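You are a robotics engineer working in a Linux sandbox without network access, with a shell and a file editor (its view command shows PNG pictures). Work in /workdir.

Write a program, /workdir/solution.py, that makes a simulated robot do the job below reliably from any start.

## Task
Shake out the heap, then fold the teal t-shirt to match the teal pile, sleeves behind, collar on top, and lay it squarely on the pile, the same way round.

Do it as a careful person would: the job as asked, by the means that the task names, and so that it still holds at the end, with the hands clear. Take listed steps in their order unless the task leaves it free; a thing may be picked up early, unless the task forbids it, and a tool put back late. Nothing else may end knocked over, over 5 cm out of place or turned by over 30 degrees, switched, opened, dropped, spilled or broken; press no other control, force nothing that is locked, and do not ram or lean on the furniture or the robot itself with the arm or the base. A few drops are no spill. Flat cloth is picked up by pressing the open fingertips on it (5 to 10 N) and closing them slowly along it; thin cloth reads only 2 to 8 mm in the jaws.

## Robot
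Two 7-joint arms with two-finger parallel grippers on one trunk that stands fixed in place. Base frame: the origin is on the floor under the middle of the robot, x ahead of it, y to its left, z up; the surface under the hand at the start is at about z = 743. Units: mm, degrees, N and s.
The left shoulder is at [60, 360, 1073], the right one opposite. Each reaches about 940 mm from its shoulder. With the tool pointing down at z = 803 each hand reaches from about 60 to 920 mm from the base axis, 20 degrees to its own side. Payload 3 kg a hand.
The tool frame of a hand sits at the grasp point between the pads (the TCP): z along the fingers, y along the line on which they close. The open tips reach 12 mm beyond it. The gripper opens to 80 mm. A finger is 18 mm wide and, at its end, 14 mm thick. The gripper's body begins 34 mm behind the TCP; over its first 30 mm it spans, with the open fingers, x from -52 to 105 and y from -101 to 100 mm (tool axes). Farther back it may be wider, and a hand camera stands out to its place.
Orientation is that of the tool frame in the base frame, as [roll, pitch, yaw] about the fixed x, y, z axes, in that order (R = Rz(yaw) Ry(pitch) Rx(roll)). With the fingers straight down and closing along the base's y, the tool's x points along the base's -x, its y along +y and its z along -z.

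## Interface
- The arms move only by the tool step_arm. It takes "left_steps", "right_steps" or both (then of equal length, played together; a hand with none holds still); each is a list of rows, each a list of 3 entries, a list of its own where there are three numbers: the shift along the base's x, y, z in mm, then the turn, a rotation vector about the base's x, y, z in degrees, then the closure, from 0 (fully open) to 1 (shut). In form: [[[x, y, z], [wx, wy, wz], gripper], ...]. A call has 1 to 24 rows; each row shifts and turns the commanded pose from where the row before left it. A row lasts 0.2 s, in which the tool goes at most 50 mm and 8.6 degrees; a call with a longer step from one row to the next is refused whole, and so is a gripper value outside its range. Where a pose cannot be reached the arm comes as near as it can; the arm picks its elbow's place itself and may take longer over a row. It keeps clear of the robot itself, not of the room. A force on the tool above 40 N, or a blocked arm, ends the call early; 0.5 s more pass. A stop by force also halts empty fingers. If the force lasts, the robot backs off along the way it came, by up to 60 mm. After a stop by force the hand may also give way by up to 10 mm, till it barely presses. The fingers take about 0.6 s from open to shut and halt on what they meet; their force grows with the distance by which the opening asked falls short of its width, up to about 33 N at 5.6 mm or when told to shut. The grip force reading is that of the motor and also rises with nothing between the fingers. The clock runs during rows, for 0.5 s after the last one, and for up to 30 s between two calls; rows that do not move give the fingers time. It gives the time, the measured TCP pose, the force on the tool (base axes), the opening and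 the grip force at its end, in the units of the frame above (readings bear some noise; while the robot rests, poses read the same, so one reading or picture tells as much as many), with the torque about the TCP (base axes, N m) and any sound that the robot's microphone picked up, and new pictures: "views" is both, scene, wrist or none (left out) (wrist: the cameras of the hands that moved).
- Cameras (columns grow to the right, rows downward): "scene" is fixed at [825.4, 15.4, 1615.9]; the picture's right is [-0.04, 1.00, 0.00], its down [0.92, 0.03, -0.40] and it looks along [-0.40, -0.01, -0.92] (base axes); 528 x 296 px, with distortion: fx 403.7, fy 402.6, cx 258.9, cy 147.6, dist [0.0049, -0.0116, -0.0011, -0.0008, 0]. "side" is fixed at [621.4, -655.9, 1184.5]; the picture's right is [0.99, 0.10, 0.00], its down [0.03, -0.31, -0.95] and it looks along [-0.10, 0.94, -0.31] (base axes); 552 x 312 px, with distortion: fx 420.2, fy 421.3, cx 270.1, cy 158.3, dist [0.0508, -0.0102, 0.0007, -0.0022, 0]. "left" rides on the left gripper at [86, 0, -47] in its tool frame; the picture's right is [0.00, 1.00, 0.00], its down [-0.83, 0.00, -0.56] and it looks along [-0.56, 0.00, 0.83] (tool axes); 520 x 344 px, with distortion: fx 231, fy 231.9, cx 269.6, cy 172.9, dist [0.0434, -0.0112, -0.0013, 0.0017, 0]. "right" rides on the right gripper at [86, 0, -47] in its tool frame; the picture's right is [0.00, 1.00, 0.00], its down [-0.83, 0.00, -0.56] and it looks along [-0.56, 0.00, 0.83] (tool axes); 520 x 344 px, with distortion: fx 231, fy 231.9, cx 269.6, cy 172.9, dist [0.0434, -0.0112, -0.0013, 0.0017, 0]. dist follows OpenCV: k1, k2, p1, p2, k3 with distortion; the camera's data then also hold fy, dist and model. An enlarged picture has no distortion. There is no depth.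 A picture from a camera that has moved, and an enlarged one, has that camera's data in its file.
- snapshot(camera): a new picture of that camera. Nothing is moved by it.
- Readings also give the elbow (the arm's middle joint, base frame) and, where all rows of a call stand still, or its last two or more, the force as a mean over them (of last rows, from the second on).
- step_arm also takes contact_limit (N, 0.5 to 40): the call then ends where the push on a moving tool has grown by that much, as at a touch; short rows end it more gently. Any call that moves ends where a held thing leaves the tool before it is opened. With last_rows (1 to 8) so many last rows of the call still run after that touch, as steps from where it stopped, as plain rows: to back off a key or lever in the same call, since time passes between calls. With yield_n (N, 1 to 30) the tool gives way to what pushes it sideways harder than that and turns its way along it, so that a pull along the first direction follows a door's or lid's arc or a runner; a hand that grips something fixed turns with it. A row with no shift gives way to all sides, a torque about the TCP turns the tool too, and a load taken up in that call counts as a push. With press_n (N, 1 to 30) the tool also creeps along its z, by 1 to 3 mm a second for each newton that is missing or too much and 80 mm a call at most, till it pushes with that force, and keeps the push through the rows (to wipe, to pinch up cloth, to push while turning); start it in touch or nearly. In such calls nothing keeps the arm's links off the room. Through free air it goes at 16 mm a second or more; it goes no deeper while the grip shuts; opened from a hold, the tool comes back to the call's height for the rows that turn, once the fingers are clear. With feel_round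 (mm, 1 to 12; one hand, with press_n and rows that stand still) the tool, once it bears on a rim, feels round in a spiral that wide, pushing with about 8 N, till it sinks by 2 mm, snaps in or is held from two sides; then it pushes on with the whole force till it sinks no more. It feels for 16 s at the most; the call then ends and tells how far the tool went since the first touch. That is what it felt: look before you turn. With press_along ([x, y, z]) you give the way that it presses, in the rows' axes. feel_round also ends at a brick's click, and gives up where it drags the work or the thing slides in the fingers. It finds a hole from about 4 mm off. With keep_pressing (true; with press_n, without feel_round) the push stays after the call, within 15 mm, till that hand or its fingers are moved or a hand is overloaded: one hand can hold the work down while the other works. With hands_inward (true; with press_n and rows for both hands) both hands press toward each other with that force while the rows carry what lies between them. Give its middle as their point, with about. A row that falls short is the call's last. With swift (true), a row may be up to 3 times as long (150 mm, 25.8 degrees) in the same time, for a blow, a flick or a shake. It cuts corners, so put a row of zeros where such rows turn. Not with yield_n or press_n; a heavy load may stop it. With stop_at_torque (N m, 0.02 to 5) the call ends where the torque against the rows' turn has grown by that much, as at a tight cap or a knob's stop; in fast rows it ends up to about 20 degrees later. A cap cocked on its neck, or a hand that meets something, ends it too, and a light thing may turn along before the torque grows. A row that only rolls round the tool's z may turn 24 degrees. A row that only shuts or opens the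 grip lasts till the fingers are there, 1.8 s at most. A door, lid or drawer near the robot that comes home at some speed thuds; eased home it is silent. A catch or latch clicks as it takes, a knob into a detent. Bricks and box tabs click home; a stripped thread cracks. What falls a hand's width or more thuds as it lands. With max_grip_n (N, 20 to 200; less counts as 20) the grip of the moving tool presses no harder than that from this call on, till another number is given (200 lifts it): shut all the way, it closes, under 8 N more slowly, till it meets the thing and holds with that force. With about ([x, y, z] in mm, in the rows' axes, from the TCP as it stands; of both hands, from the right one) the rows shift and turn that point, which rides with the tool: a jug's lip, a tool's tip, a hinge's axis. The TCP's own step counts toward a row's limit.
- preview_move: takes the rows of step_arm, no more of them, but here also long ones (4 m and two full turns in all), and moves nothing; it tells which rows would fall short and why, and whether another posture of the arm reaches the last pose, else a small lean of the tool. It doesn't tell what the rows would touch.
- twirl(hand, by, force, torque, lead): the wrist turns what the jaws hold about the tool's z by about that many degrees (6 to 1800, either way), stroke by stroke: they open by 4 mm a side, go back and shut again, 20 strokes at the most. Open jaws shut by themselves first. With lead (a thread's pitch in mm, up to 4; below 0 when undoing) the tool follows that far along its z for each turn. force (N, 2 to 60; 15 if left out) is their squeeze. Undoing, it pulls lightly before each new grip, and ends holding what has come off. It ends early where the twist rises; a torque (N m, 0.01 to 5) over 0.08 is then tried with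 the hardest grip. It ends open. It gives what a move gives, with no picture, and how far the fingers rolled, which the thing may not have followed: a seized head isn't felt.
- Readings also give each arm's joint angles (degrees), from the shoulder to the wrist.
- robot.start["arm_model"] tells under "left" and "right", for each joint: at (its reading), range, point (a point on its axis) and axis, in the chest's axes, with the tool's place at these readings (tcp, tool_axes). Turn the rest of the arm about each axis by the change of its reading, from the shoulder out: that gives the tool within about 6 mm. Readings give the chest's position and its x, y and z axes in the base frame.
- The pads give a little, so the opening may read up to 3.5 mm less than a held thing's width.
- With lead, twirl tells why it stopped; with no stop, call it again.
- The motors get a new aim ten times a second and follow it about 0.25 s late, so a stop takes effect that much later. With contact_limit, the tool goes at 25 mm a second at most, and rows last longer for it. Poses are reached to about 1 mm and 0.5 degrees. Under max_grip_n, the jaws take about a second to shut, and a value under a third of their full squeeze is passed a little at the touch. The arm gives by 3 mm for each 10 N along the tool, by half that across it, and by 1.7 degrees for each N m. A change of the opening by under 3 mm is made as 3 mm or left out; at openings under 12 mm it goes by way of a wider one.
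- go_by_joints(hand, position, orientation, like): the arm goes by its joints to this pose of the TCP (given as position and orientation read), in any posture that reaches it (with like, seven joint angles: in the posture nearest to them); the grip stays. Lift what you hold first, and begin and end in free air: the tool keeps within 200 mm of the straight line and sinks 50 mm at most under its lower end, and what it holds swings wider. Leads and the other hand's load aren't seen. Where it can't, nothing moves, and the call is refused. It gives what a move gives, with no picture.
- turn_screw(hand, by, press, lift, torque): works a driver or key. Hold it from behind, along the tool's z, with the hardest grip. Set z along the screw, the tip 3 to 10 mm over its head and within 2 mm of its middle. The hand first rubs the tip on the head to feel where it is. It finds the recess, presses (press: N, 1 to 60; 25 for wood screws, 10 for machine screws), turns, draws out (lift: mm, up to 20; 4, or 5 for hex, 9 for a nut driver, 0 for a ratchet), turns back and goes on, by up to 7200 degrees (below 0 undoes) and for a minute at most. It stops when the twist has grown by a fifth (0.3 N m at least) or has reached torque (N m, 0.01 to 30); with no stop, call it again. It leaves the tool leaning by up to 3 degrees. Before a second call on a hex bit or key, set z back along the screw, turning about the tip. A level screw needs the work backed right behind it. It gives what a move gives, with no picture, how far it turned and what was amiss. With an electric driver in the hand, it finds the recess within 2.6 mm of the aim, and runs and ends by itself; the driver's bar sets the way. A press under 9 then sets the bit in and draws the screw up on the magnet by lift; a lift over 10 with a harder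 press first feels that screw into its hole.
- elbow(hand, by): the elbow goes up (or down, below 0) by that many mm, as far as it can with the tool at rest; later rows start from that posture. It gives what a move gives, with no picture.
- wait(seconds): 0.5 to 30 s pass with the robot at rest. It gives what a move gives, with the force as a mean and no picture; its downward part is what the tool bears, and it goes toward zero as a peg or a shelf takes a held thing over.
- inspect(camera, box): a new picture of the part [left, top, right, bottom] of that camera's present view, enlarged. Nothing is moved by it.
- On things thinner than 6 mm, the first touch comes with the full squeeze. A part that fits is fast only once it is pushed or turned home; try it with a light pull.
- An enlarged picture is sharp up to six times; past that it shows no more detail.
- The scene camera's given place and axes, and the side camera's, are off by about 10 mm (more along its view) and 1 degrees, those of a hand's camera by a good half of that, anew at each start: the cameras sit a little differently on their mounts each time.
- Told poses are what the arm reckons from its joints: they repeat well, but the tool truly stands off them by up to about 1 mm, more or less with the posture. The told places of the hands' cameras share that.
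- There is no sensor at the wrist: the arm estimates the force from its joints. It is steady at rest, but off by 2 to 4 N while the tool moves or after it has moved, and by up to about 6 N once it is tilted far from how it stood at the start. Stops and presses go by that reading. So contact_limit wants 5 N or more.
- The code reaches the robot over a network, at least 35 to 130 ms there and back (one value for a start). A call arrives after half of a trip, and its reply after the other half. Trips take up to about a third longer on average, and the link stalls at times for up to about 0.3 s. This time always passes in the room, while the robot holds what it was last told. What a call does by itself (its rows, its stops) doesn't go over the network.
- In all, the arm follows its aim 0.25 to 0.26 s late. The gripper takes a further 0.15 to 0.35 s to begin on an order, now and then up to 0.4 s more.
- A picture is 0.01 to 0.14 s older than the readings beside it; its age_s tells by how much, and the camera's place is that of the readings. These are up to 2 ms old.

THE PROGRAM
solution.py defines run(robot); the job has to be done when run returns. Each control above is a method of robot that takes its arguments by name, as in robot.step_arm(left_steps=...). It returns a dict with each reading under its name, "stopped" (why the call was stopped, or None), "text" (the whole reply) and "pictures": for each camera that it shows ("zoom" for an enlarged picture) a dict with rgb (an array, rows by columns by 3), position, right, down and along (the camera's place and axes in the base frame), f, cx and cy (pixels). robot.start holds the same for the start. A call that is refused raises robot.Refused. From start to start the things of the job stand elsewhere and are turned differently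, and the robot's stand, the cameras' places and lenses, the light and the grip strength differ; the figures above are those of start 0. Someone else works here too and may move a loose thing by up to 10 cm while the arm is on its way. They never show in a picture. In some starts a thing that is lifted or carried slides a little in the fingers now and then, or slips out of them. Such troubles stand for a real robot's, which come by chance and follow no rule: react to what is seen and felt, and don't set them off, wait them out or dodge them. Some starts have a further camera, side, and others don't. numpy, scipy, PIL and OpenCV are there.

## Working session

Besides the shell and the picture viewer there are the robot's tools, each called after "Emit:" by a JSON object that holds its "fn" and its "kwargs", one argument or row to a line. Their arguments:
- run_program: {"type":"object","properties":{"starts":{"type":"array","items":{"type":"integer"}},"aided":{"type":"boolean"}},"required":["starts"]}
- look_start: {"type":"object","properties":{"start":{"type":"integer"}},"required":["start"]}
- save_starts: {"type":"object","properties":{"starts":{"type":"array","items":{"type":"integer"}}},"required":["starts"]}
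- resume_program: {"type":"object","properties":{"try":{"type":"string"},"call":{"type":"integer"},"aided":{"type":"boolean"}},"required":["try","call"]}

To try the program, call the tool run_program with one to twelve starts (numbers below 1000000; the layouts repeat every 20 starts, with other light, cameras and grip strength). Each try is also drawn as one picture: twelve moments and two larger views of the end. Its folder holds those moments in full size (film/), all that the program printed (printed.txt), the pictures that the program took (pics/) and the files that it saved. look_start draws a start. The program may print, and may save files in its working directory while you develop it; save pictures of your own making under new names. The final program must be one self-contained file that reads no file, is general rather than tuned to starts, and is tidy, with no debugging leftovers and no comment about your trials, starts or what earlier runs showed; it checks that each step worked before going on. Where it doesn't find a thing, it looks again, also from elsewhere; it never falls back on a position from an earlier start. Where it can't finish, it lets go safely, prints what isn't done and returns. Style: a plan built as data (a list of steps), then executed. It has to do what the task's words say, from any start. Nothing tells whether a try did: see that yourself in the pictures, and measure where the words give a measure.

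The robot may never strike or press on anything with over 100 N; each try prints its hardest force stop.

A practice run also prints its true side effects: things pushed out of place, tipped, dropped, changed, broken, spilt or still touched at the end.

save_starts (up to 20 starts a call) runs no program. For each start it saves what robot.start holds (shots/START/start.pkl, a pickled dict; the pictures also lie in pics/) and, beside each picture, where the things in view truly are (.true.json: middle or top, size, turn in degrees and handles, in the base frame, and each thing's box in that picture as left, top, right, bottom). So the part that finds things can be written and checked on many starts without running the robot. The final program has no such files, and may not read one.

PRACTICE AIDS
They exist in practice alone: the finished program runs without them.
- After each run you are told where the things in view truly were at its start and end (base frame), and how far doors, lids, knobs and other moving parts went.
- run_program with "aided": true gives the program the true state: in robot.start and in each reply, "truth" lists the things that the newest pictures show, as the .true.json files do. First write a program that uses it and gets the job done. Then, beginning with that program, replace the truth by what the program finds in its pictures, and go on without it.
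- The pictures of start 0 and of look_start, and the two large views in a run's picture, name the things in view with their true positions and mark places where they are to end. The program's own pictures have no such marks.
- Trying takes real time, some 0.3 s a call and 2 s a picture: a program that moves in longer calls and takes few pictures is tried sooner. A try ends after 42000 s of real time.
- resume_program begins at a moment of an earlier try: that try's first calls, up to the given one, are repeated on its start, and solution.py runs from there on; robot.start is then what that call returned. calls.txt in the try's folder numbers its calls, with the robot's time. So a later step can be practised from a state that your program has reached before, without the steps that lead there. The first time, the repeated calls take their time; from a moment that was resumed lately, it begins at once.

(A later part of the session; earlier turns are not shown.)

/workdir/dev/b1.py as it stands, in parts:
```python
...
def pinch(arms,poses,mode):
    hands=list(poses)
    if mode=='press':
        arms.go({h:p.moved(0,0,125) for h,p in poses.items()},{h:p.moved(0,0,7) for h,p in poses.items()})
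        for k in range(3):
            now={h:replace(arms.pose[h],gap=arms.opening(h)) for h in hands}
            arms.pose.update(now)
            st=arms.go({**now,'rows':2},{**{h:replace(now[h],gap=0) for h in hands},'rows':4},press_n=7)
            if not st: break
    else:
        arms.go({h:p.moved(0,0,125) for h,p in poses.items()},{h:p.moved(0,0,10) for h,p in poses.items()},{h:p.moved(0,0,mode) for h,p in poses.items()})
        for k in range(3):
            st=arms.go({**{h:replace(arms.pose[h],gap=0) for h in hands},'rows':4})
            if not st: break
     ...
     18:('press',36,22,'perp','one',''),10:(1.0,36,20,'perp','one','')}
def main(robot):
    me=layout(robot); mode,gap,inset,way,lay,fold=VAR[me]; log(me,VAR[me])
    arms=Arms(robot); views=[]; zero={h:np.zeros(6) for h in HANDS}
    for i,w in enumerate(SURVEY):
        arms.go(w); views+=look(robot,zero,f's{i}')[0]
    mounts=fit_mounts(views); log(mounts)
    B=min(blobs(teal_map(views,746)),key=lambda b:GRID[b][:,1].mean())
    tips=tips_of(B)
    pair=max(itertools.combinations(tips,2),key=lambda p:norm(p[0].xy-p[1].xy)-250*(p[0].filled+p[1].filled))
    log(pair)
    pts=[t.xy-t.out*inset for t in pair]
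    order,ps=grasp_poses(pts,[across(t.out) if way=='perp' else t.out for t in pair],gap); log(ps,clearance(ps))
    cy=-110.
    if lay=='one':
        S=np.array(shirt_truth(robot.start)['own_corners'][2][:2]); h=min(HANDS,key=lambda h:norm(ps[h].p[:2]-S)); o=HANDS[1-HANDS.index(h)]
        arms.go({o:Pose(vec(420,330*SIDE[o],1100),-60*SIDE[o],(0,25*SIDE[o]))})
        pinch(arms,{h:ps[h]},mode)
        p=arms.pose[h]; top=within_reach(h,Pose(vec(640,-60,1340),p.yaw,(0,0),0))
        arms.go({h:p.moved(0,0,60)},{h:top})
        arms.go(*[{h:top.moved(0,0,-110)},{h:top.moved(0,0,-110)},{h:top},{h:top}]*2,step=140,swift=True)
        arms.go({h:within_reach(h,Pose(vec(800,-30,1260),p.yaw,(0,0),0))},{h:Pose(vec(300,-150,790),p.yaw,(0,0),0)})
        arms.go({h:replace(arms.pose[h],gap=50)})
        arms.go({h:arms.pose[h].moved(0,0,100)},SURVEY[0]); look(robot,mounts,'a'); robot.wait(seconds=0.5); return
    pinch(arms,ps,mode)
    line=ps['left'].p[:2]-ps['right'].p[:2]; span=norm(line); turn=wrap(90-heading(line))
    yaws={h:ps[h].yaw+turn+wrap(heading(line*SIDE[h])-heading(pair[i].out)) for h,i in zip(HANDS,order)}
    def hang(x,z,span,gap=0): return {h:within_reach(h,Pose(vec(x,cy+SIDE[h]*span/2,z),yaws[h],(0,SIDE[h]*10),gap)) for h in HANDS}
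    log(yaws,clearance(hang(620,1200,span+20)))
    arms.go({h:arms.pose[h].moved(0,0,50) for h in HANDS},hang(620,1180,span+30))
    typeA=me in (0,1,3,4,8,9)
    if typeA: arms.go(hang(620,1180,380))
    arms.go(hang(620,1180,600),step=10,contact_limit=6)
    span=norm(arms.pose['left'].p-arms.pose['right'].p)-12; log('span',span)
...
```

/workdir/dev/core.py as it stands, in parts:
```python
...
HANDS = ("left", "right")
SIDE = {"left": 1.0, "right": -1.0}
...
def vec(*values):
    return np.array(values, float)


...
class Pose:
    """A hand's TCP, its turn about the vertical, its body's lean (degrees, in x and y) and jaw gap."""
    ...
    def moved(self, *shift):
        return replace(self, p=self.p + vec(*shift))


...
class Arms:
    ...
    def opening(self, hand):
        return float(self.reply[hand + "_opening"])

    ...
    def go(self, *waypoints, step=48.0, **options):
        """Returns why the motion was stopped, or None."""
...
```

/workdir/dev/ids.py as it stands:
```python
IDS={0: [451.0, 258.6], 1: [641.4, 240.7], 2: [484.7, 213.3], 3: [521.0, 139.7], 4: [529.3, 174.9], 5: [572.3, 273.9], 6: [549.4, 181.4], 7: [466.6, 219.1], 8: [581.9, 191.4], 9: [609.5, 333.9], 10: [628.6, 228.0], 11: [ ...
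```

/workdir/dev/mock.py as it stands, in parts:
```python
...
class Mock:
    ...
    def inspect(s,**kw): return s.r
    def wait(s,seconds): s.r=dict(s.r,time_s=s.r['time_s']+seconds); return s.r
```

View /workdir/v/t.png

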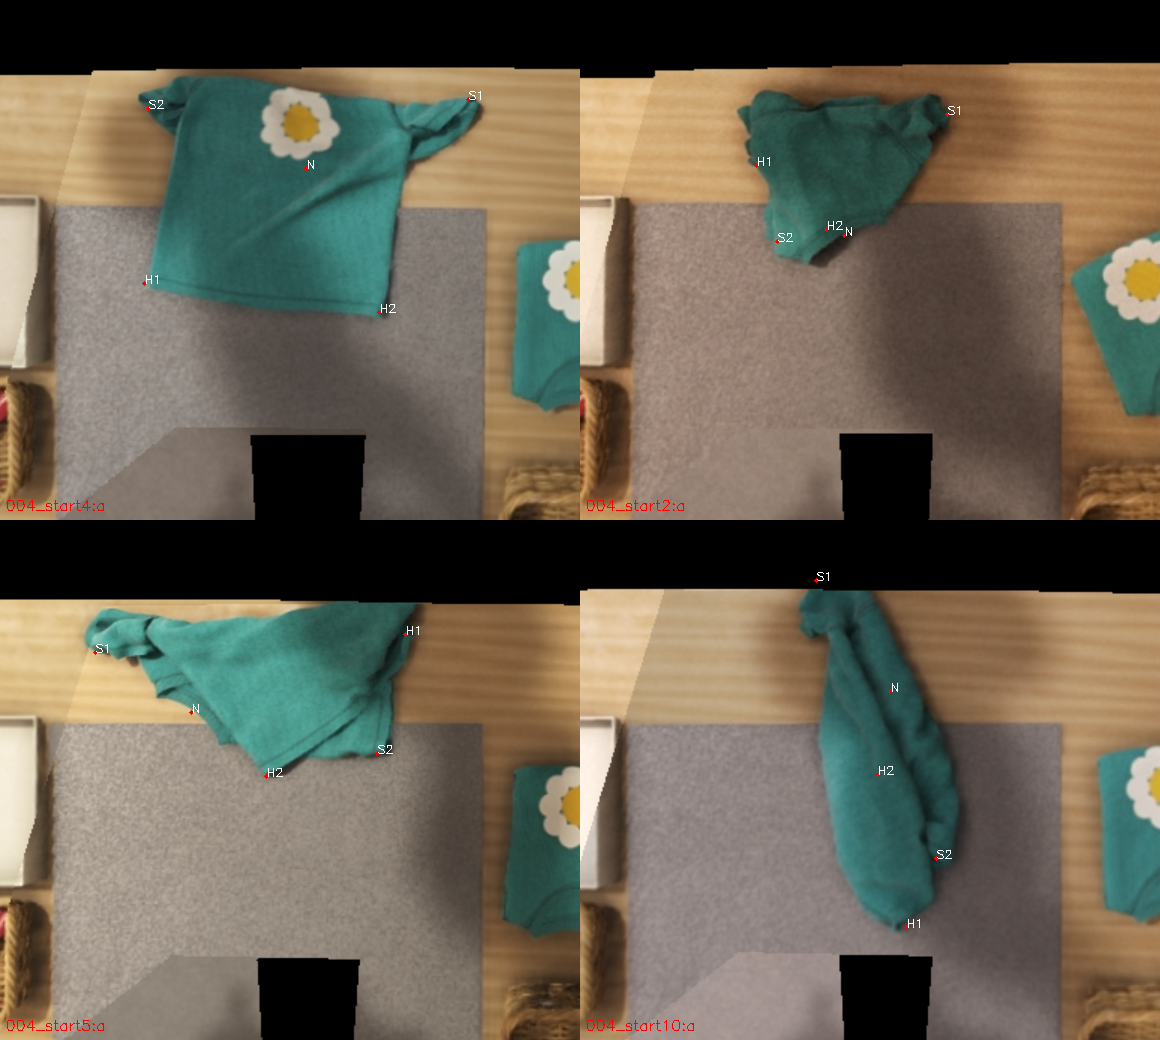

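View /workdir/start0/pics/000_scene.png

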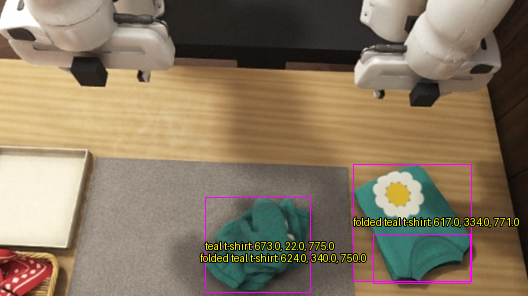

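```bash
cd /workdir; for s in 8 9 7 13 18 4; do echo "=== $s"; ls -la --time-style=full-iso runs/004_start$s | head -30; tail -n 4 runs/004_start$s/calls.txt | cut -c1-400; cat runs/004_start$s/printed.txt | tail -5; done; tail -n 3 runs/004_start9/log.txt runs/004_start7/log.txt | cut -c1-250; ls runs/002_start0; cat runs/002_start0/printed.txt | cut -c1-220 | tail -40
```

```text
=== 8
total 3212
drwxr-xr-x  4 agent agent   4096 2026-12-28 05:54:03.714501476 +0000 .
drwxr-xr-x 27 agent agent   4096 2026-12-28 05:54:31.406500232 +0000 ..
drwxr-xr-x  2 agent agent   4096 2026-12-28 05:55:34.936954491 +0000 .link
-rw-r--r--  1 agent agent   1738 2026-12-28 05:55:34.930497379 +0000 log.txt
drwxr-xr-x  2 agent agent   4096 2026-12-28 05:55:34.903052897 +0000 pics
-rw-r--r--  1 agent agent      0 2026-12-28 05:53:28.606503052 +0000 printed.txt
-rw-r--r--  1 agent agent 537940 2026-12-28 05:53:38.121739348 +0000 s0_left.pkl
-rw-r--r--  1 agent agent 537941 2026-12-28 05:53:39.392048155 +0000 s0_right.pkl
-rw-r--r--  1 agent agent 538200 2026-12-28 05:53:51.786416514 +0000 s1_left.pkl
-rw-r--r--  1 agent agent 538201 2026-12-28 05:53:52.848290462 +0000 s1_right.pkl
-rw-r--r--  1 agent agent 538073 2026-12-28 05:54:02.752878032 +0000 s2_left.pkl
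-rw-r--r--  1 agent agent 538074 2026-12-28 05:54:03.720018461 +0000 s2_right.pkl
-rw-r--r--  1 agent agent  23188 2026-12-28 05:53:28.049265790 +0000 solution.py
=== 9
total 3212
drwxr-xr-x  4 agent agent   4096 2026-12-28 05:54:08.414501265 +0000 .
drwxr-xr-x 27 agent agent   4096 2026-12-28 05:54:31.406500232 +0000 ..
drwxr-xr-x  2 agent agent   4096 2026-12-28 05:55:22.763218339 +0000 .link
-rw-r--r--  1 agent agent   1659 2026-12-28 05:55:22.754497926 +0000 log.txt
drwxr-xr-x  2 agent agent   4096 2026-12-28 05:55:22.729855336 +0000 pics
-rw-r--r--  1 agent agent      0 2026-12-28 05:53:28.114503074 +0000 printed.txt
-rw-r--r--  1 agent agent 537781 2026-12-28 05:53:38.042502629 +0000 s0_left.pkl
-rw-r--r--  1 agent agent 537782 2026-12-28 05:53:39.602502558 +0000 s0_right.pkl
-rw-r--r--  1 agent agent 538662 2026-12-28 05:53:54.059265388 +0000 s1_left.pkl
-rw-r--r--  1 agent agent 538663 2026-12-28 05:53:55.254803679 +0000 s1_right.pkl
-rw-r--r--  1 agent agent 538073 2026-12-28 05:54:07.026501327 +0000 s2_left.pkl
-rw-r--r--  1 agent agent 538074 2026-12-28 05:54:08.419278084 +0000 s2_right.pkl
-rw-r--r--  1 agent agent  23188 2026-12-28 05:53:27.536233706 +0000 solution.py
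=== 7
total 3212
drwxr-xr-x  4 agent agent   4096 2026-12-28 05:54:06.086501369 +0000 .
drwxr-xr-x 27 agent agent   4096 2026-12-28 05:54:31.406500232 +0000 ..
drwxr-xr-x  2 agent agent   4096 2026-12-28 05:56:04.754483502 +0000 .link
-rw-r--r--  1 agent agent   1709 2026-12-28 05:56:04.746496040 +0000 log.txt
drwxr-xr-x  2 agent agent   4096 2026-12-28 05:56:04.719002507 +0000 pics
-rw-r--r--  1 agent agent      0 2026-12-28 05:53:25.754480524 +0000 printed.txt
-rw-r--r--  1 agent agent 537940 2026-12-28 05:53:37.790224360 +0000 s0_left.pkl
-rw-r--r--  1 agent agent 537941 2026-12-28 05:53:39.208278547 +0000 s0_right.pkl
-rw-r--r--  1 agent agent 538073 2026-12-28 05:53:52.607776199 +0000 s1_left.pkl
-rw-r--r--  1 agent agent 538074 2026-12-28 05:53:54.256115034 +0000 s1_right.pkl
-rw-r--r--  1 agent agent 538073 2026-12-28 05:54:05.014336179 +0000 s2_left.pkl
-rw-r--r--  1 agent agent 538074 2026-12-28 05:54:06.088848099 +0000 s2_right.pkl
-rw-r--r--  1 agent agent  23188 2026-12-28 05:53:25.208403979 +0000 solution.py
=== 13
total 3212
drwxr-xr-x  4 agent agent   4096 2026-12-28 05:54:49.198499433 +0000 .
drwxr-xr-x 27 agent agent   4096 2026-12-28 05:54:31.406500232 +0000 ..
drwxr-xr-x  2 agent agent   4096 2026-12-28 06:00:46.033101498 +0000 .link
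-rw-r--r--  1 agent agent   2022 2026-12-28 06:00:46.026483408 +0000 log.txt
drwxr-xr-x  2 agent agent   4096 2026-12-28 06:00:45.996607317 +0000 pics
-rw-r--r--  1 agent agent      0 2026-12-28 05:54:15.341562344 +0000 printed.txt
-rw-r--r--  1 agent agent 537781 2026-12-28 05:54:24.223349040 +0000 s0_left.pkl
-rw-r--r--  1 agent agent 537782 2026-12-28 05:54:25.853865869 +0000 s0_right.pkl
-rw-r--r--  1 agent agent 538662 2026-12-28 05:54:38.417561682 +0000 s1_left.pkl
-rw-r--r--  1 agent agent 538663 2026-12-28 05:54:39.766264445 +0000 s1_right.pkl
-rw-r--r--  1 agent agent 538073 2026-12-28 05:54:48.051358817 +0000 s2_left.pkl
-rw-r--r--  1 agent agent 538074 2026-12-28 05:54:49.204169860 +0000 s2_right.pkl
-rw-r--r--  1 agent agent  23188 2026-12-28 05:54:14.763587729 +0000 solution.py
=== 18
total 3212
drwxr-xr-x  4 agent agent   4096 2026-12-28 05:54:07.078501325 +0000 .
drwxr-xr-x 27 agent agent   4096 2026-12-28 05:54:31.406500232 +0000 ..
drwxr-xr-x  2 agent agent   4096 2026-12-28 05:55:15.563169600 +0000 .link
-rw-r--r--  1 agent agent   1946 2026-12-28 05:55:15.558498249 +0000 log.txt
drwxr-xr-x  2 agent agent   4096 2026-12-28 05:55:15.538406076 +0000 pics
-rw-r--r--  1 agent agent      0 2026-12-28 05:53:27.638265648 +0000 printed.txt
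-rw-r--r--  1 agent agent 537781 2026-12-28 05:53:37.962845147 +0000 s0_left.pkl
-rw-r--r--  1 agent agent 537782 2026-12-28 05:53:39.590081826 +0000 s0_right.pkl
-rw-r--r--  1 agent agent 538073 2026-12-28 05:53:52.455842245 +0000 s1_left.pkl
-rw-r--r--  1 agent agent 538074 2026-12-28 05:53:54.266501900 +0000 s1_right.pkl
-rw-r--r--  1 agent agent 538073 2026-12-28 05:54:05.688397314 +0000 s2_left.pkl
-rw-r--r--  1 agent agent 538074 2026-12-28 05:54:07.082038018 +0000 s2_right.pkl
-rw-r--r--  1 agent agent  23188 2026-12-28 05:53:27.003940340 +0000 solution.py
=== 4
total 5748
drwxr-xr-x  4 agent agent    4096 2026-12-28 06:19:23.614433219 +0000 .
drwxr-xr-x 27 agent agent    4096 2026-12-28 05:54:31.406500232 +0000 ..
-rw-r--r--  1 agent agent  537940 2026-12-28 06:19:00.655831406 +0000 a_left.pkl
-rw-r--r--  1 agent agent  537941 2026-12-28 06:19:01.906486761 +0000 a_right.pkl
-rw-r--r--  1 agent agent     432 1970-01-01 00:00:00.000000000 +0000 calls.txt
drwxr-xr-x  2 agent agent    4096 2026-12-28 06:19:23.598433219 +0000 film
-rw-r--r--  1 agent agent 1504182 1970-01-01 00:00:00.000000000 +0000 film.png
-rw-r--r--  1 agent agent    4256 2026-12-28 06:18:59.348966125 +0000 log.txt
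drwxr-xr-x  2 agent agent    4096 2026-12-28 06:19:04.207022926 +0000 pics
-rw-r--r--  1 agent agent       0 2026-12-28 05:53:27.167938934 +0000 printed.txt
-rw-r--r--  1 agent agent  537940 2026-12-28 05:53:36.582692627 +0000 s0_left.pkl
-rw-r--r--  1 agent agent  537941 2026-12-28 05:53:37.979577351 +0000 s0_right.pkl
-rw-r--r--  1 agent agent  538073 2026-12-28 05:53:49.093737443 +0000 s1_left.pkl
-rw-r--r--  1 agent agent  538074 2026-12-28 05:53:50.708044622 +0000 s1_right.pkl
-rw-r--r--  1 agent agent  538073 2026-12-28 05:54:00.825063977 +0000 s2_left.pkl
-rw-r--r--  1 agent agent  538074 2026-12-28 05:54:01.851556933 +0000 s2_right.pkl
-rw-r--r--  1 agent agent   23188 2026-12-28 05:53:26.597016626 +0000 solution.py
21 36.7 s snapshot
22 36.8 s snapshot
23 36.9 s inspect
24 37.0 s inspect
==> runs/004_start9/log.txt <==
{'left': Pose(p=array([621.83861852,  98.13023699, 755.        ]), yaw=-96.89653200799171, lean=(np.float64(-0.0), np.float64(-0.0)), gap=50), 'right': Pose(p=array([729.29537741, -78.24469786, 755.        ]), yaw=118.92014371369018, lean=(np.float64
[10   113s   15.1] pinch n17  | l [622, 97, 758.7] F[-1.4, -0.3, 5.8] o49.0 | r [730, -78, 758.7] F[-0.9, -1.4, 7.2] o48.7 
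      T [[746, 9, 745], [674, -1, 744], [618, 102, 744], [722, -72, 744], [583, 26, 748]] open 0.2 top 849.0

==> runs/004_start7/log.txt <==
{'left': Pose(p=array([673.56204088,  48.48748946, 756.03323028]), yaw=-77.06771149221709, lean=(np.float64(-2.2379939820746597), np.float64(9.74635228873847)), gap=44), 'right': Pose(p=array([ 683.19811274, -125.76031781,  755.        ]), yaw=42.842
[10   158s   13.6] pinch n12  | l [674, 48, 760.3] F[-1.5, 1.7, 6.8] o44.0 | r [684, -126, 759.0] F[-0.5, -1.5, 7.3] o44.0 
      T [[677, 20, 744], [696, -31, 745], [679, -139, 744], [612, 15, 744], [662, -42, 788]] open 0.18 top 823.0
a_left.pkl
a_right.pkl
a_zoom.pkl
b_left.pkl
b_scene.pkl
b_side.pkl
calls.txt
film
film.png
pics
printed.txt
solution.py
[     0s sim    0.0] start  | l [451.0, 258.6, 1008.8] [180.0, 0.0, -180.0] F[0.0, 0.0, 0.0] o80.0 | r [493.0, -214.3, 1101.8] [180.0, 0.0, -180.0] F[0.0, 0.0, 0.0] o80.0
[{'name': 'teal t-shirt', 'centre': [673.0, 22.0, 775.0], 'corners': [[572.0, 74.0, 746.0], [721.0, -95.0, 752.0], [769.0, -31.0, 768.0], [603.0, 122.0, 747.0]], 'top_z': 854.0, 'own_corners': [[594.0, 17.0, 744.0], [666
[    11s sim    2.1] high  | l [560.6, 199.8, 1249.5] [-180.0, -24.8, -179.9] F[0.4, 0.5, -1.3] o80.0 | r [560.2, -250.5, 1250.1] [179.8, -25.0, -180.0] F[1.0, -1.3, -1.4] o80.0
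time_s: 2.1
left_position: [560.6, 199.8, 1249.5]
left_orientation: [-180.0, -24.8, -179.9]
left_force: [0.4, 0.5, -1.3]
left_moment: [-0.02, 0.38, -0.05]
left_opening: 80.0
left_gripper_force: 0.0
left_joint angles: [8.5, 13.0, 7.6, 72.9, 5.7, 117.9, 17.9]
left_elbow: [208.1, 327.1, 1362.9]
right_position: [560.2, -250.5, 1250.1]
right_orientation: [179.8, -25.0, -180.0]
right_force: [1.0, -1.3, -1.4]
right_moment: [0.12, 0.09, -0.14]
right_opening: 80.0
right_gripper_force: 0.0
right_joint angles: [6.5, 10.6, 4.2, 76.0, 4.5, 117.9, 12.1]
right_elbow: [196.9, -338.1, 1369.0]
left joints allow a turn about the tool's z of: [230.0, -100.0]
right joints allow a turn about the tool's z of: [110.0, -220.0]
chest position: [0.3, 0.0, 1073.1]
chest axes: [[1.0, -0.0001, -0.0002], [0.0001, 1.0, 0.0], [0.0002, 0.0, 1.0]]
[    13s sim    2.1] snap  | l [560.6, 199.8, 1249.5] [-180.0, -24.8, -179.9] F[0.4, 0.5, -1.3] o80.0 | r [560.2, -250.5, 1250.1] [179.8, -25.0, -180.0] F[1.0, -1.3, -1.4] o80.0
[    14s sim    2.1] snap  | l [560.6, 199.8, 1249.5] [-180.0, -24.8, -179.9] F[0.4, 0.5, -1.3] o80.0 | r [560.2, -250.5, 1250.1] [179.8, -25.0, -180.0] F[1.0, -1.3, -1.4] o80.0
[    16s sim    2.1] zoom  | l [560.6, 199.8, 1249.5] [-180.0, -24.8, -179.9] F[0.4, 0.5, -1.3] o80.0 | r [560.2, -250.5, 1250.1] [179.8, -25.0, -180.0] F[1.0, -1.3, -1.4] o80.0
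{'position': array([ 501.8,  199.5, 1329.5]), 'right': array([-0.001 ,  1.    , -0.0011]), 'down': array([0.9865, 0.0011, 0.1642]), 'along': array([ 1.642e-01, -9.000e-04, -9.865e-01]), 'f': 467.6, 'cx': 279.4, 'cy': 174
[    24s sim    5.3] above  | l [448.4, 350.4, 1100.4] [179.9, -0.2, 179.8] F[1.0, 0.2, 0.0] o80.0 | r [673.0, 23.1, 900.4] [-179.6, -0.2, 179.9] F[0.0, -1.7, -0.5] o80.0
[    99s sim    7.1] in  | l [448.5, 349.9, 1100.5] [179.9, -0.3, 179.8] F[0.4, 0.2, -0.2] o80.0 | r [673.4, 21.7, 789.9] [-179.7, -0.1, 179.9] F[-0.3, -1.2, 0.5] o80.0
[   410s sim   10.3] shut  | l [448.6, 349.8, 1100.2] [179.9, -0.3, 179.8] F[0.5, 0.2, -0.1] o80.0 | r [673.7, 21.7, 789.9] [-179.9, 0.0, 179.9] F[-1.1, -1.0, 0.5] o11.8
[   730s sim   13.9] lift  | l [448.5, 349.9, 1100.3] [179.9, -0.3, 179.8] F[0.9, 0.1, 0.1] o80.0 | r [605.7, -43.0, 1337.7] [-180.0, 0.0, 180.0] F[-0.3, -2.1, -0.5] o11.8
[{'name': 'teal t-shirt', 'centre': [602.0, -41.0, 1283.0], 'corners': [[493.0, -18.0, 1188.0], [508.0, -59.0, 1254.0], [684.0, -102.0, 1228.0], [688.0, -15.0, 1288.0]], 'top_z': 1370.0, 'own_corners': [[543.0, -74.0, 12
[  1102s sim   13.9] wait  | l [448.5, 349.9, 1100.3] [179.9, -0.3, 179.8] F[0.9, 0.1, 0.1] o80.0 | r [605.7, -43.0, 1337.7] [-180.0, 0.0, 180.0] F[-0.3, -2.1, -0.5] o11.8tail: cannot open 'runs/004_start8/calls.txt' for reading: No such file or directory
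tail: cannot open 'runs/004_start9/calls.txt' for reading: No such file or directory
tail: cannot open 'runs/004_start7/calls.txt' for reading: No such file or directory
tail: cannot open 'runs/004_start13/calls.txt' for reading: No such file or directory
tail: cannot open 'runs/004_start18/calls.txt' for reading: No such file or directory
```

```bash
cd /workdir; cp solution.py dev/sol_b1.py; cat > solution.py <<'E'
import time
def run(robot):
    print('begin',time.strftime('%H:%M:%S'),robot.start['time_s'],list(robot.start.get('pictures',{})))
    r=robot.preview_move(left_steps=[[[0,-200,-100],[0,0,0],0]],right_steps=[[[0,200,-100],[0,0,0],0]])
    print({k:v for k,v in r.items() if k!='pictures'})
    for i in range(4): robot.wait(seconds=2)
    print('end',time.strftime('%H:%M:%S'))
E
cat runs/004_start4/calls.txt | head -12
```

```text
1 1.4 s step_arm
2 1.5 s snapshot
3 1.6 s snapshot
4 4.4 s step_arm
5 4.5 s snapshot
6 4.6 s snapshot
7 7.0 s step_arm
8 7.1 s snapshot
9 7.2 s snapshot
10 12.6 s step_arm
11 16.0 s step_arm
12 18.8 s step_arm
```

Emit:
{"fn": "resume_program", "kwargs": {
  "try": "004_start4",
  "call": 7
}}

```text
start 4: the program ran to its end; ended at 17 s after 5 calls; force stops 0; side effects: none; picture: runs/005_start4/film.png
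truly, at the start (base frame, mm): teal t-shirt middle [667.0, -46.0, 775.0], its own corners (two of the hem, then the upper outer ends) [[746.0, -41.0, 744.0], [674.0, -51.0, 744.0], [618.0, 52.0, 744.0], [722.0, -123.0, 744.0]], the middle of its top edge [583.0, -24.0, 748.0], 20% lying open; folded teal t-shirt middle [643.0, 288.0, 771.0], turned -90.0 degrees; folded teal t-shirt middle [653.0, 291.0, 750.0], turned -93.0 degrees; gift tray middle [592.0, -577.0, 755.0], turned -90.0 degrees
truly, at the end (base frame, mm): teal t-shirt middle [667.0, -46.0, 775.0], its own corners (two of the hem, then the upper outer ends) [[746.0, -41.0, 744.0], [674.0, -51.0, 744.0], [618.0, 52.0, 744.0], [722.0, -123.0, 744.0]], the middle of its top edge [583.0, -24.0, 748.0], 20% lying open; folded teal t-shirt middle [643.0, 288.0, 771.0], turned -90.0 degrees; folded teal t-shirt middle [653.0, 291.0, 750.0], turned -93.0 degrees
begin 06:34:06 7.0 ['scene', 'right', 'left']
{'stopped': None, 'text': 'left hand would fall short: row 1 (row 1: the arm would meet the other arm; short by 41.0 mm and 0.0 degrees; another posture of the arm reaches the last pose)\nright hand would fall short: row 1 (row 1: the arm would meet the other arm; short by 34.0 mm and 0.0 degrees; another posture of the arm reaches the last pose)', 'left hand would fall short': 'row 1 (row 1: the arm would meet the other arm; short by 41.0 mm and 0.0 degrees; another posture of the arm reaches the last pose)', 'right hand would fall short': 'row 1 (row 1: the arm would meet the other arm; short by 34.0 mm and 0.0 degrees; another posture of the arm reaches the last pose)'}
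end 06:34:27
```

Emit:
{"fn": "resume_program", "kwargs": {
  "try": "004_start5",
  "call": 7
}}

```text
start 5: the program ran to its end; ended at 19 s after 5 calls; force stops 0; side effects: none; picture: runs/006_start5/film.png
truly, at the start (base frame, mm): teal t-shirt middle [669.0, -23.0, 778.0], its own corners (two of the hem, then the upper outer ends) [[677.0, 20.0, 744.0], [697.0, -30.0, 745.0], [680.0, -139.0, 744.0], [612.0, 16.0, 744.0]], the middle of its top edge [669.0, -53.0, 800.0], 18% lying open; folded teal t-shirt middle [659.0, 283.0, 771.0], turned -93.0 degrees; folded teal t-shirt middle [669.0, 283.0, 750.0], turned -96.0 degrees
truly, at the end (base frame, mm): teal t-shirt middle [669.0, -23.0, 778.0], its own corners (two of the hem, then the upper outer ends) [[677.0, 20.0, 744.0], [697.0, -30.0, 745.0], [680.0, -139.0, 744.0], [612.0, 16.0, 744.0]], the middle of its top edge [669.0, -53.0, 800.0], 18% lying open; folded teal t-shirt middle [659.0, 283.0, 771.0], turned -93.0 degrees; folded teal t-shirt middle [669.0, 283.0, 750.0], turned -96.0 degrees
begin 06:35:50 8.6 ['scene', 'right', 'left']
{'stopped': None, 'text': 'left hand would fall short: row 1 (row 1: the arm would meet the other arm; short by 39.0 mm and 0.0 degrees; another posture of the arm reaches the last pose)\nright hand would fall short: row 1 (row 1: the arm would meet the other arm; short by 34.0 mm and 0.0 degrees; another posture of the arm reaches the last pose)', 'left hand would fall short': 'row 1 (row 1: the arm would meet the other arm; short by 39.0 mm and 0.0 degrees; another posture of the arm reaches the last pose)', 'right hand would fall short': 'row 1 (row 1: the arm would meet the other arm; short by 34.0 mm and 0.0 degrees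; another posture of the arm reaches the last pose)'}
end 06:36:18
```

```bash
cd /workdir; python3 - <<'E'
s=open('dev/b1.py').read()
s=s.replace("""    if mode=='press':
""","""    if isinstance(mode,tuple):
        force,rows,end,opt=mode
        arms.go({h:p.moved(0,0,125) for h,p in poses.items()},{h:p.moved(0,0,7) for h,p in poses.items()})
        now={h:replace(arms.pose[h],gap=arms.opening(h)) for h in hands}
        arms.pose.update(now)
        st=arms.go({**now,'rows':2},{**{h:replace(now[h],gap=end) for h in hands},'rows':rows},press_n=force,**opt)
    elif mode=='press':
""")
a=s.index("VAR={"); b=s.index("def main")
s=s[:a]+"""VAR={4:('press',28,22,'perp','fling','over'),8:(1.0,36,22,'along','drag','tuck'),18:('press',36,22,'perp','one',''),
     9:('press',36,22,'perp','drag','over'),7:((5,12,0,{}),44,18,'perp','drag','over'),13:((5,12,0,{}),30,18,'perp','one','over'),
     19:((5,4,0,{'max_grip_n':20}),36,22,'perp','drag',''),11:((7,4,0,{}),36,20,'perp','one',''),12:((4,4,0,{}),36,20,'perp','one',''),
     15:((7,10,0,{'max_grip_n':20}),36,20,'perp','one',''),17:((10,4,0,{}),36,20,'perp','one',''),2:((5,4,0,{}),36,22,'perp','one','')}
"""+s[b:]
s=s.replace("arms.go({o:Pose(vec(420,330*SIDE[o],1100),-60*SIDE[o],(0,25*SIDE[o]))})","arms.go({o:Pose(vec(520,330*SIDE[o],1050),-20*SIDE[o],(0,0))}) if me!=18 else arms.go({o:Pose(vec(420,330*SIDE[o],1100),-60*SIDE[o],(0,25*SIDE[o]))})")
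s=s.replace("        pinch(arms,{h:ps[h]},mode)\n","        pinch(arms,{h:ps[h]},mode); arms.go({h:arms.pose[h].moved(0,0,90)}); robot.inspect(camera=h,box=[170,150,370,340]); return\n")
s=s.replace("    pinch(arms,ps,mode)\n    line=","    pinch(arms,ps,mode); arms.go({h:arms.pose[h].moved(0,0,90) for h in HANDS}); [robot.inspect(camera=h,box=[170,150,370,340]) for h in HANDS]; return\n    line=")
open('dev/b2.py','w').write(s)
E
cat dev/core.py dev/ids.py dev/dbg.py dev/b2.py > solution.py; python3 -c "import solution"
```

```text
(no output)
```

Emit:
{"fn": "run_program", "kwargs": {
  "starts": [4,8,18,9,7,13,19,11,12,15,17,2],
  "aided": true
}}

```text
start 4: the program ran to its end; ended at 16 s after 14 calls; force stops 0; side effects: tee is still touched; picture: runs/007_start4/film.png
truly, at the start (base frame, mm): teal t-shirt middle [667.0, -46.0, 775.0], its own corners (two of the hem, then the upper outer ends) [[746.0, -41.0, 744.0], [674.0, -51.0, 744.0], [618.0, 52.0, 744.0], [722.0, -123.0, 744.0]], the middle of its top edge [583.0, -24.0, 748.0], 20% lying open; folded teal t-shirt middle [643.0, 288.0, 771.0], turned -90.0 degrees; folded teal t-shirt middle [653.0, 291.0, 750.0], turned -93.0 degrees; gift tray middle [592.0, -577.0, 755.0], turned -90.0 degrees
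truly, at the end (base frame, mm): teal t-shirt middle [670.0, -35.0, 790.0], its own corners (two of the hem, then the upper outer ends) [[746.0, -41.0, 745.0], [666.0, -48.0, 744.0], [617.0, 70.0, 820.0], [734.0, -133.0, 812.0]], the middle of its top edge [584.0, -27.0, 748.0], 20% lying open; folded teal t-shirt middle [643.0, 288.0, 771.0], turned -90.0 degrees; folded teal t-shirt middle [653.0, 291.0, 750.0], turned -93.0 degrees; wicker basket middle [945.0, 343.0, 785.0], turned -90.0 degrees

start 8: the simulator could not run this start; take another

start 18: the program ran to its end; ended at 18 s after 14 calls; force stops 0; side effects: tee is still touched; picture: runs/007_start18/film.png
truly, at the start (base frame, mm): teal t-shirt middle [671.0, -50.0, 778.0], its own corners (two of the hem, then the upper outer ends) [[663.0, -93.0, 744.0], [643.0, -43.0, 745.0], [660.0, 66.0, 744.0], [728.0, -89.0, 744.0]], the middle of its top edge [671.0, -20.0, 800.0], 18% lying open; folded teal t-shirt middle [590.0, 361.0, 771.0], turned -86.0 degrees; folded teal t-shirt middle [602.0, 368.0, 750.0], turned -88.0 degrees
truly, at the end (base frame, mm): teal t-shirt middle [670.0, -48.0, 786.0], its own corners (two of the hem, then the upper outer ends) [[663.0, -93.0, 744.0], [643.0, -43.0, 745.0], [644.0, 60.0, 825.0], [728.0, -89.0, 744.0]], the middle of its top edge [674.0, -10.0, 824.0], 18% lying open; folded teal t-shirt middle [590.0, 361.0, 771.0], turned -86.0 degrees; folded teal t-shirt middle [602.0, 368.0, 750.0], turned -88.0 degrees; wicker basket middle [945.0, 343.0, 785.0], turned -90.0 degrees

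start 9: the program ran to its end; ended at 17 s after 14 calls; force stops 0; side effects: tee is still touched; picture: runs/007_start9/film.png
truly, at the start (base frame, mm): teal t-shirt middle [667.0, 4.0, 775.0], its own corners (two of the hem, then the upper outer ends) [[746.0, 9.0, 744.0], [674.0, -1.0, 744.0], [618.0, 102.0, 744.0], [722.0, -73.0, 744.0]], the middle of its top edge [583.0, 26.0, 748.0], 20% lying open; folded teal t-shirt middle [655.0, 375.0, 771.0], turned -96.0 degrees; folded teal t-shirt middle [665.0, 372.0, 750.0], turned -99.0 degrees; gift tray middle [592.0, -527.0, 755.0], turned -90.0 degrees
truly, at the end (base frame, mm): teal t-shirt middle [672.0, 11.0, 792.0], its own corners (two of the hem, then the upper outer ends) [[746.0, 10.0, 745.0], [666.0, 1.0, 744.0], [621.0, 101.0, 835.0], [735.0, -83.0, 819.0]], the middle of its top edge [592.0, 22.0, 747.0], 19% lying open; folded teal t-shirt middle [655.0, 375.0, 771.0], turned -96.0 degrees; folded teal t-shirt middle [665.0, 372.0, 750.0], turned -99.0 degrees; wicker basket middle [945.0, 393.0, 785.0], turned -90.0 degrees

start 7: the simulator could not run this start; take another

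start 13: the program ran to its end; ended at 16 s after 14 calls; force stops 0; side effects: tee is still touched; picture: runs/007_start13/film.png
truly, at the start (base frame, mm): teal t-shirt middle [671.0, 0.0, 778.0], its own corners (two of the hem, then the upper outer ends) [[663.0, -43.0, 744.0], [643.0, 7.0, 745.0], [660.0, 116.0, 744.0], [728.0, -39.0, 744.0]], the middle of its top edge [671.0, 30.0, 800.0], 18% lying open; folded teal t-shirt middle [613.0, 334.0, 771.0], turned -110.0 degrees; folded teal t-shirt middle [622.0, 337.0, 750.0], turned -113.0 degrees; gift tray middle [592.0, -527.0, 755.0], turned -90.0 degrees
truly, at the end (base frame, mm): teal t-shirt middle [669.0, 1.0, 785.0], its own corners (two of the hem, then the upper outer ends) [[663.0, -43.0, 744.0], [643.0, 7.0, 745.0], [643.0, 113.0, 824.0], [728.0, -39.0, 744.0]], the middle of its top edge [672.0, 29.0, 806.0], 18% lying open; folded teal t-shirt middle [613.0, 334.0, 771.0], turned -110.0 degrees; folded teal t-shirt middle [622.0, 337.0, 750.0], turned -113.0 degrees; gift tray middle [592.0, -527.0, 755.0], turned -90.0 degrees; wicker basket middle [945.0, 393.0, 785.0], turned -90.0 degrees; red scarf middle [794.0, -539.0, 769.0], its own corners [[861.0, -426.0, 748.0], [742.0, -391.0, 769.0], [729.0, -606.0, 763.0], [862.0, -639.0, 751.0]], 27% lying open

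start 19: the program ran to its end; ended at 16 s after 14 calls; force stops 0; side effects: tee is still touched; picture: runs/007_start19/film.png
truly, at the start (base frame, mm): teal t-shirt middle [667.0, -46.0, 775.0], its own corners (two of the hem, then the upper outer ends) [[746.0, -41.0, 744.0], [674.0, -51.0, 744.0], [618.0, 52.0, 744.0], [722.0, -123.0, 744.0]], the middle of its top edge [583.0, -24.0, 748.0], 20% lying open; folded teal t-shirt middle [605.0, 318.0, 771.0], turned -67.0 degrees; folded teal t-shirt middle [612.0, 325.0, 750.0], turned -69.0 degrees; gift tray middle [592.0, -577.0, 755.0], turned -90.0 degrees
truly, at the end (base frame, mm): teal t-shirt middle [672.0, -41.0, 795.0], its own corners (two of the hem, then the upper outer ends) [[746.0, -41.0, 745.0], [674.0, -50.0, 744.0], [619.0, 50.0, 839.0], [725.0, -133.0, 819.0]], the middle of its top edge [589.0, -27.0, 745.0], 18% lying open; folded teal t-shirt middle [605.0, 318.0, 771.0], turned -67.0 degrees; folded teal t-shirt middle [612.0, 325.0, 750.0], turned -69.0 degrees; wicker basket middle [945.0, 343.0, 785.0], turned -90.0 degrees

start 11: the simulator could not run this start; take another

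start 12: the program ran to its end; ended at 18 s after 14 calls; force stops 0; side effects: tee is still touched; picture: runs/007_start12/film.png
truly, at the start (base frame, mm): teal t-shirt middle [669.0, -24.0, 778.0], its own corners (two of the hem, then the upper outer ends) [[677.0, 20.0, 744.0], [697.0, -30.0, 745.0], [680.0, -139.0, 744.0], [612.0, 15.0, 744.0]], the middle of its top edge [669.0, -53.0, 800.0], 18% lying open; folded teal t-shirt middle [597.0, 290.0, 771.0], turned -116.0 degrees; folded teal t-shirt middle [606.0, 294.0, 750.0], turned -119.0 degrees
truly, at the end (base frame, mm): teal t-shirt middle [670.0, -25.0, 785.0], its own corners (two of the hem, then the upper outer ends) [[677.0, 20.0, 744.0], [697.0, -30.0, 745.0], [674.0, -134.0, 836.0], [612.0, 15.0, 744.0]], the middle of its top edge [675.0, -66.0, 816.0], 18% lying open; folded teal t-shirt middle [597.0, 290.0, 771.0], turned -116.0 degrees; folded teal t-shirt middle [606.0, 294.0, 750.0], turned -119.0 degrees

start 15: the program ran to its end; ended at 18 s after 14 calls; force stops 0; side effects: tee is still touched; picture: runs/007_start15/film.png
truly, at the start (base frame, mm): teal t-shirt middle [669.0, -23.0, 778.0], its own corners (two of the hem, then the upper outer ends) [[677.0, 20.0, 744.0], [697.0, -30.0, 745.0], [680.0, -139.0, 744.0], [612.0, 16.0, 744.0]], the middle of its top edge [669.0, -53.0, 800.0], 18% lying open; folded teal t-shirt middle [645.0, 332.0, 771.0], turned -75.0 degrees; folded teal t-shirt middle [655.0, 345.0, 750.0], turned -78.0 degrees
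truly, at the end (base frame, mm): teal t-shirt middle [670.0, -25.0, 785.0], its own corners (two of the hem, then the upper outer ends) [[677.0, 20.0, 744.0], [697.0, -30.0, 745.0], [676.0, -134.0, 835.0], [612.0, 16.0, 744.0]], the middle of its top edge [675.0, -63.0, 816.0], 18% lying open; folded teal t-shirt middle [645.0, 332.0, 771.0], turned -75.0 degrees; folded teal t-shirt middle [655.0, 345.0, 750.0], turned -78.0 degrees

start 17: the program ran to its end; ended at 17 s after 14 calls; force stops 0; side effects: tee is still touched; picture: runs/007_start17/film.png
truly, at the start (base frame, mm): teal t-shirt middle [669.0, 27.0, 778.0], its own corners (two of the hem, then the upper outer ends) [[677.0, 70.0, 744.0], [697.0, 20.0, 745.0], [680.0, -89.0, 744.0], [612.0, 66.0, 744.0]], the middle of its top edge [669.0, -3.0, 800.0], 18% lying open; folded teal t-shirt middle [620.0, 356.0, 771.0], turned -101.0 degrees; folded teal t-shirt middle [630.0, 354.0, 750.0], turned -104.0 degrees; gift tray middle [592.0, -527.0, 755.0], turned -90.0 degrees
truly, at the end (base frame, mm): teal t-shirt middle [671.0, 26.0, 787.0], its own corners (two of the hem, then the upper outer ends) [[677.0, 70.0, 744.0], [697.0, 20.0, 745.0], [675.0, -89.0, 828.0], [612.0, 66.0, 744.0]], the middle of its top edge [666.0, 4.0, 812.0], 18% lying open; folded teal t-shirt middle [620.0, 356.0, 771.0], turned -101.0 degrees; folded teal t-shirt middle [630.0, 354.0, 750.0], turned -104.0 degrees

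start 2: the program ran to its end; ended at 21 s after 12 calls; force stops 0; side effects: tee is still touched; picture: runs/007_start2/film.png
truly, at the start (base frame, mm): teal t-shirt middle [671.0, -50.0, 778.0], its own corners (two of the hem, then the upper outer ends) [[663.0, -93.0, 744.0], [643.0, -43.0, 745.0], [660.0, 66.0, 744.0], [728.0, -89.0, 744.0]], the middle of its top edge [671.0, -20.0, 800.0], 18% lying open; folded teal t-shirt middle [647.0, 292.0, 771.0], turned -66.0 degrees; folded teal t-shirt middle [654.0, 298.0, 750.0], turned -68.0 degrees
truly, at the end (base frame, mm): teal t-shirt middle [670.0, -46.0, 774.0], its own corners (two of the hem, then the upper outer ends) [[663.0, -93.0, 744.0], [643.0, -43.0, 745.0], [645.0, 50.0, 744.0], [728.0, -89.0, 744.0]], the middle of its top edge [672.0, -7.0, 779.0], 18% lying open; folded teal t-shirt middle [647.0, 292.0, 771.0], turned -66.0 degrees; folded teal t-shirt middle [654.0, 298.0, 750.0], turned -68.0 degrees; gift tray middle [592.0, -577.0, 755.0], turned -90.0 degrees; wicker basket middle [947.0, 336.0, 785.0], turned -88.0 degrees
error
```

```bash
cd /workdir; for d in runs/007_*; do echo "== $d $(ls $d | grep -c film.png)"; grep "^\[" $d/log.txt | tail -n +4 | cut -c1-220; done
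```

```text
== runs/007_start11 0
[10    50s   11.2]  n3  | l [520, 330, 1050.8] F[0.9, -1.5, 0.0] o80.0 | r [520, -201, 1020.0] F[1.5, -1.0, 0.0] o80.0 
[11   127s   13.5] pinch n8  | l [520, 330, 1050.4] F[1.1, -0.5, -1.6] o80.0 | r [684, -124, 761.9] F[1.3, -0.5, 3.7] o36.0 
== runs/007_start12 1
[10    47s   11.5]  n3  | l [519, 330, 1050.4] F[1.4, 0.4, 1.8] o80.1 | r [520, -200, 1019.7] F[0.0, -0.1, 0.0] o80.1 
[11   104s   13.7] pinch n8  | l [520, 330, 1050.0] F[0.7, 0.9, 0.5] o80.1 | r [681, -125, 762.9] F[-0.9, -0.6, -0.3] o36.4 
[12   379s   16.4] pinch n6 press_n | l [520, 330, 1050.0] F[0.9, 1.0, 0.4] o80.1 | r [682, -124, 760.3] F[-1.2, -0.7, 5.4] o6.2 
[13   471s   17.4]  n2  | l [520, 330, 1049.9] F[2.9, 1.8, 0.3] o80.1 | r [681, -126, 848.4] F[0.2, -1.8, -0.4] o6.2 
== runs/007_start13 1
[10    40s    9.1]  n3  | l [520, 199, 1020.7] F[-1.6, -0.5, -0.2] o79.9 | r [520, -330, 1049.8] F[0.2, 2.1, -0.7] o79.9 
[11    99s   11.4] pinch n8  | l [636, 94, 762.0] F[-1.4, -0.9, 0.5] o30.1 | r [520, -330, 1049.7] F[-0.4, 0.4, -0.7] o79.9 
[12   483s   15.4] pinch n14 press_n | l [636, 93, 761.5] F[-1.1, -0.5, 4.7] o3.8 | r [520, -330, 1049.8] F[-0.8, 0.3, -0.6] o79.9 
[13   557s   16.3]  n2  | l [636, 95, 849.1] F[-1.7, 1.3, -0.8] o3.8 | r [520, -330, 1049.7] F[1.2, 1.1, 1.0] o79.9 
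== runs/007_start15 1
[10    49s   10.7]  n3  | l [520, 329, 1049.6] F[-0.1, 2.0, -2.4] o80.0 | r [520, -201, 1020.0] F[0.4, 0.0, -0.3] o80.0 
[11   107s   12.9] pinch n8  | l [520, 329, 1049.8] F[-0.1, 2.0, -2.0] o80.0 | r [683, -124, 762.7] F[1.4, 3.4, 1.6] o36.2 
[12   519s   16.9] pinch n12 press_n max_grip_n | l [520, 329, 1049.7] F[0.0, 1.9, -1.9] o80.0 | r [683, -124, 760.4] F[2.3, 0.2, 6.6] o5.4 
[13   601s   17.9]  n2  | l [521, 329, 1049.6] F[0.2, 1.7, -1.5] o80.0 | r [682, -126, 846.6] F[-0.8, 0.3, 0.1] o5.4 
== runs/007_start17 1
[10    47s   10.6]  n3  | l [520, 330, 1050.0] F[0.4, 0.7, -0.4] o80.1 | r [520, -200, 1019.9] F[0.1, 1.6, 0.7] o80.1 
[11   108s   13.1] pinch n9  | l [520, 330, 1050.0] F[-0.6, 1.3, -0.6] o80.1 | r [684, -74, 762.9] F[-1.1, 2.0, 1.9] o36.0 
[12   397s   16.1] pinch n6 press_n | l [520, 330, 1050.2] F[-0.7, 1.4, -0.6] o80.1 | r [685, -71, 758.4] F[-2.8, 2.8, 9.6] o5.4 
[13   499s   17.2]  n2  | l [520, 330, 1050.1] F[-0.3, 1.9, -0.4] o80.1 | r [684, -72, 844.1] F[0.6, 0.8, 1.6] o5.3 
== runs/007_start18 1
[10    46s   10.6]  n6  | l [520, 201, 1019.3] F[0.2, -0.3, 0.1] o80.0 | r [420, -330, 1100.0] F[-0.2, 1.5, -1.0] o80.0 
[11   105s   13.2] pinch n9  | l [640, 42, 762.5] F[0.1, -0.7, 1.1] o36.0 | r [420, -330, 1099.7] F[-0.3, -0.2, -0.7] o80.0 
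[12   380s   15.9] pinch n6 press_n | l [640, 40, 762.2] F[-0.2, -1.9, 6.6] o4.7 | r [420, -330, 1099.8] F[-0.2, -0.4, -0.6] o80.0 
[13   534s   17.4]  n2  | l [640, 42, 848.4] F[-0.5, -0.4, -1.2] o4.0 | r [420, -330, 1099.8] F[-0.4, -0.3, -0.7] o80.0 
== runs/007_start19 1
[10   109s   11.8] pinch n16  | l [619, 43, 761.4] F[-0.4, -0.7, 0.6] o35.8 | r [723, -127, 761.7] F[-0.5, -1.5, -0.7] o35.8 
[11   446s   14.6] pinch n6 press_n max_grip_n | l [619, 43, 759.0] F[-1.4, -1.5, 4.2] o4.2 | r [725, -126, 758.1] F[1.6, -1.1, 4.6] o2.6 
[12   559s   15.7]  n2  | l [618, 44, 846.1] F[0.6, -0.9, -1.4] o4.2 | r [724, -126, 844.6] F[-0.1, -1.1, -1.2] o2.6 
== runs/007_start2 1
[10    44s   11.8]  n3  | l [520, 200, 1019.5] F[-0.7, 0.4, -0.2] o79.9 | r [520, -329, 1050.3] F[0.9, 0.8, -1.9] o79.9 
[11   194s   15.2] pinch n9  | l [640, 41, 762.0] F[-3.6, 1.6, 2.5] o35.5 | r [520, -329, 1049.8] F[-0.3, 0.0, -0.9] o79.9 
== runs/007_start4 1
[10   103s   12.2] pinch n16  | l [622, 46, 762.6] F[-0.9, -0.3, 0.6] o28.0 | r [728, -123, 761.2] F[-0.2, 0.9, 1.2] o28.0 
[11   432s   14.8] pinch n6 press_n | l [621, 46, 759.6] F[-0.6, -0.1, 6.0] o2.2 | r [729, -122, 759.6] F[2.1, 2.8, 7.2] o2.2 
[12   518s   15.8]  n2  | l [621, 46, 845.2] F[1.9, 0.2, -0.7] o2.2 | r [727, -122, 844.9] F[-0.4, 0.2, 0.5] o2.2 
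== runs/007_start7 0
[10   139s   11.9] pinch n12  | l [675, 48, 762.4] F[1.5, 0.7, -0.1] o44.0 | r [682, -125, 762.8] F[-1.6, -1.2, -0.1] o44.0 
== runs/007_start8 0
[10   134s   10.8] pinch n10  | l [616, 42, 760.4] F[2.4, -2.7, 3.8] o35.7 | r [726, -125, 760.2] F[-1.0, -0.1, 9.8] o35.7 
== runs/007_start9 1
[10   114s   12.7] pinch n16  | l [620, 95, 761.6] F[0.0, -1.3, 1.0] o36.0 | r [727, -75, 761.2] F[-0.1, -0.5, 2.0] o36.0 
[11   435s   15.3] pinch n6 press_n | l [620, 94, 758.5] F[-2.3, -0.7, 6.7] o3.1 | r [728, -75, 759.8] F[2.1, 0.2, 7.1] o2.9 
[12   556s   16.4]  n2  | l [620, 95, 845.6] F[0.3, 0.6, 0.8] o2.9 | r [726, -76, 845.8] F[-0.6, -0.2, -0.6] o2.9 
```

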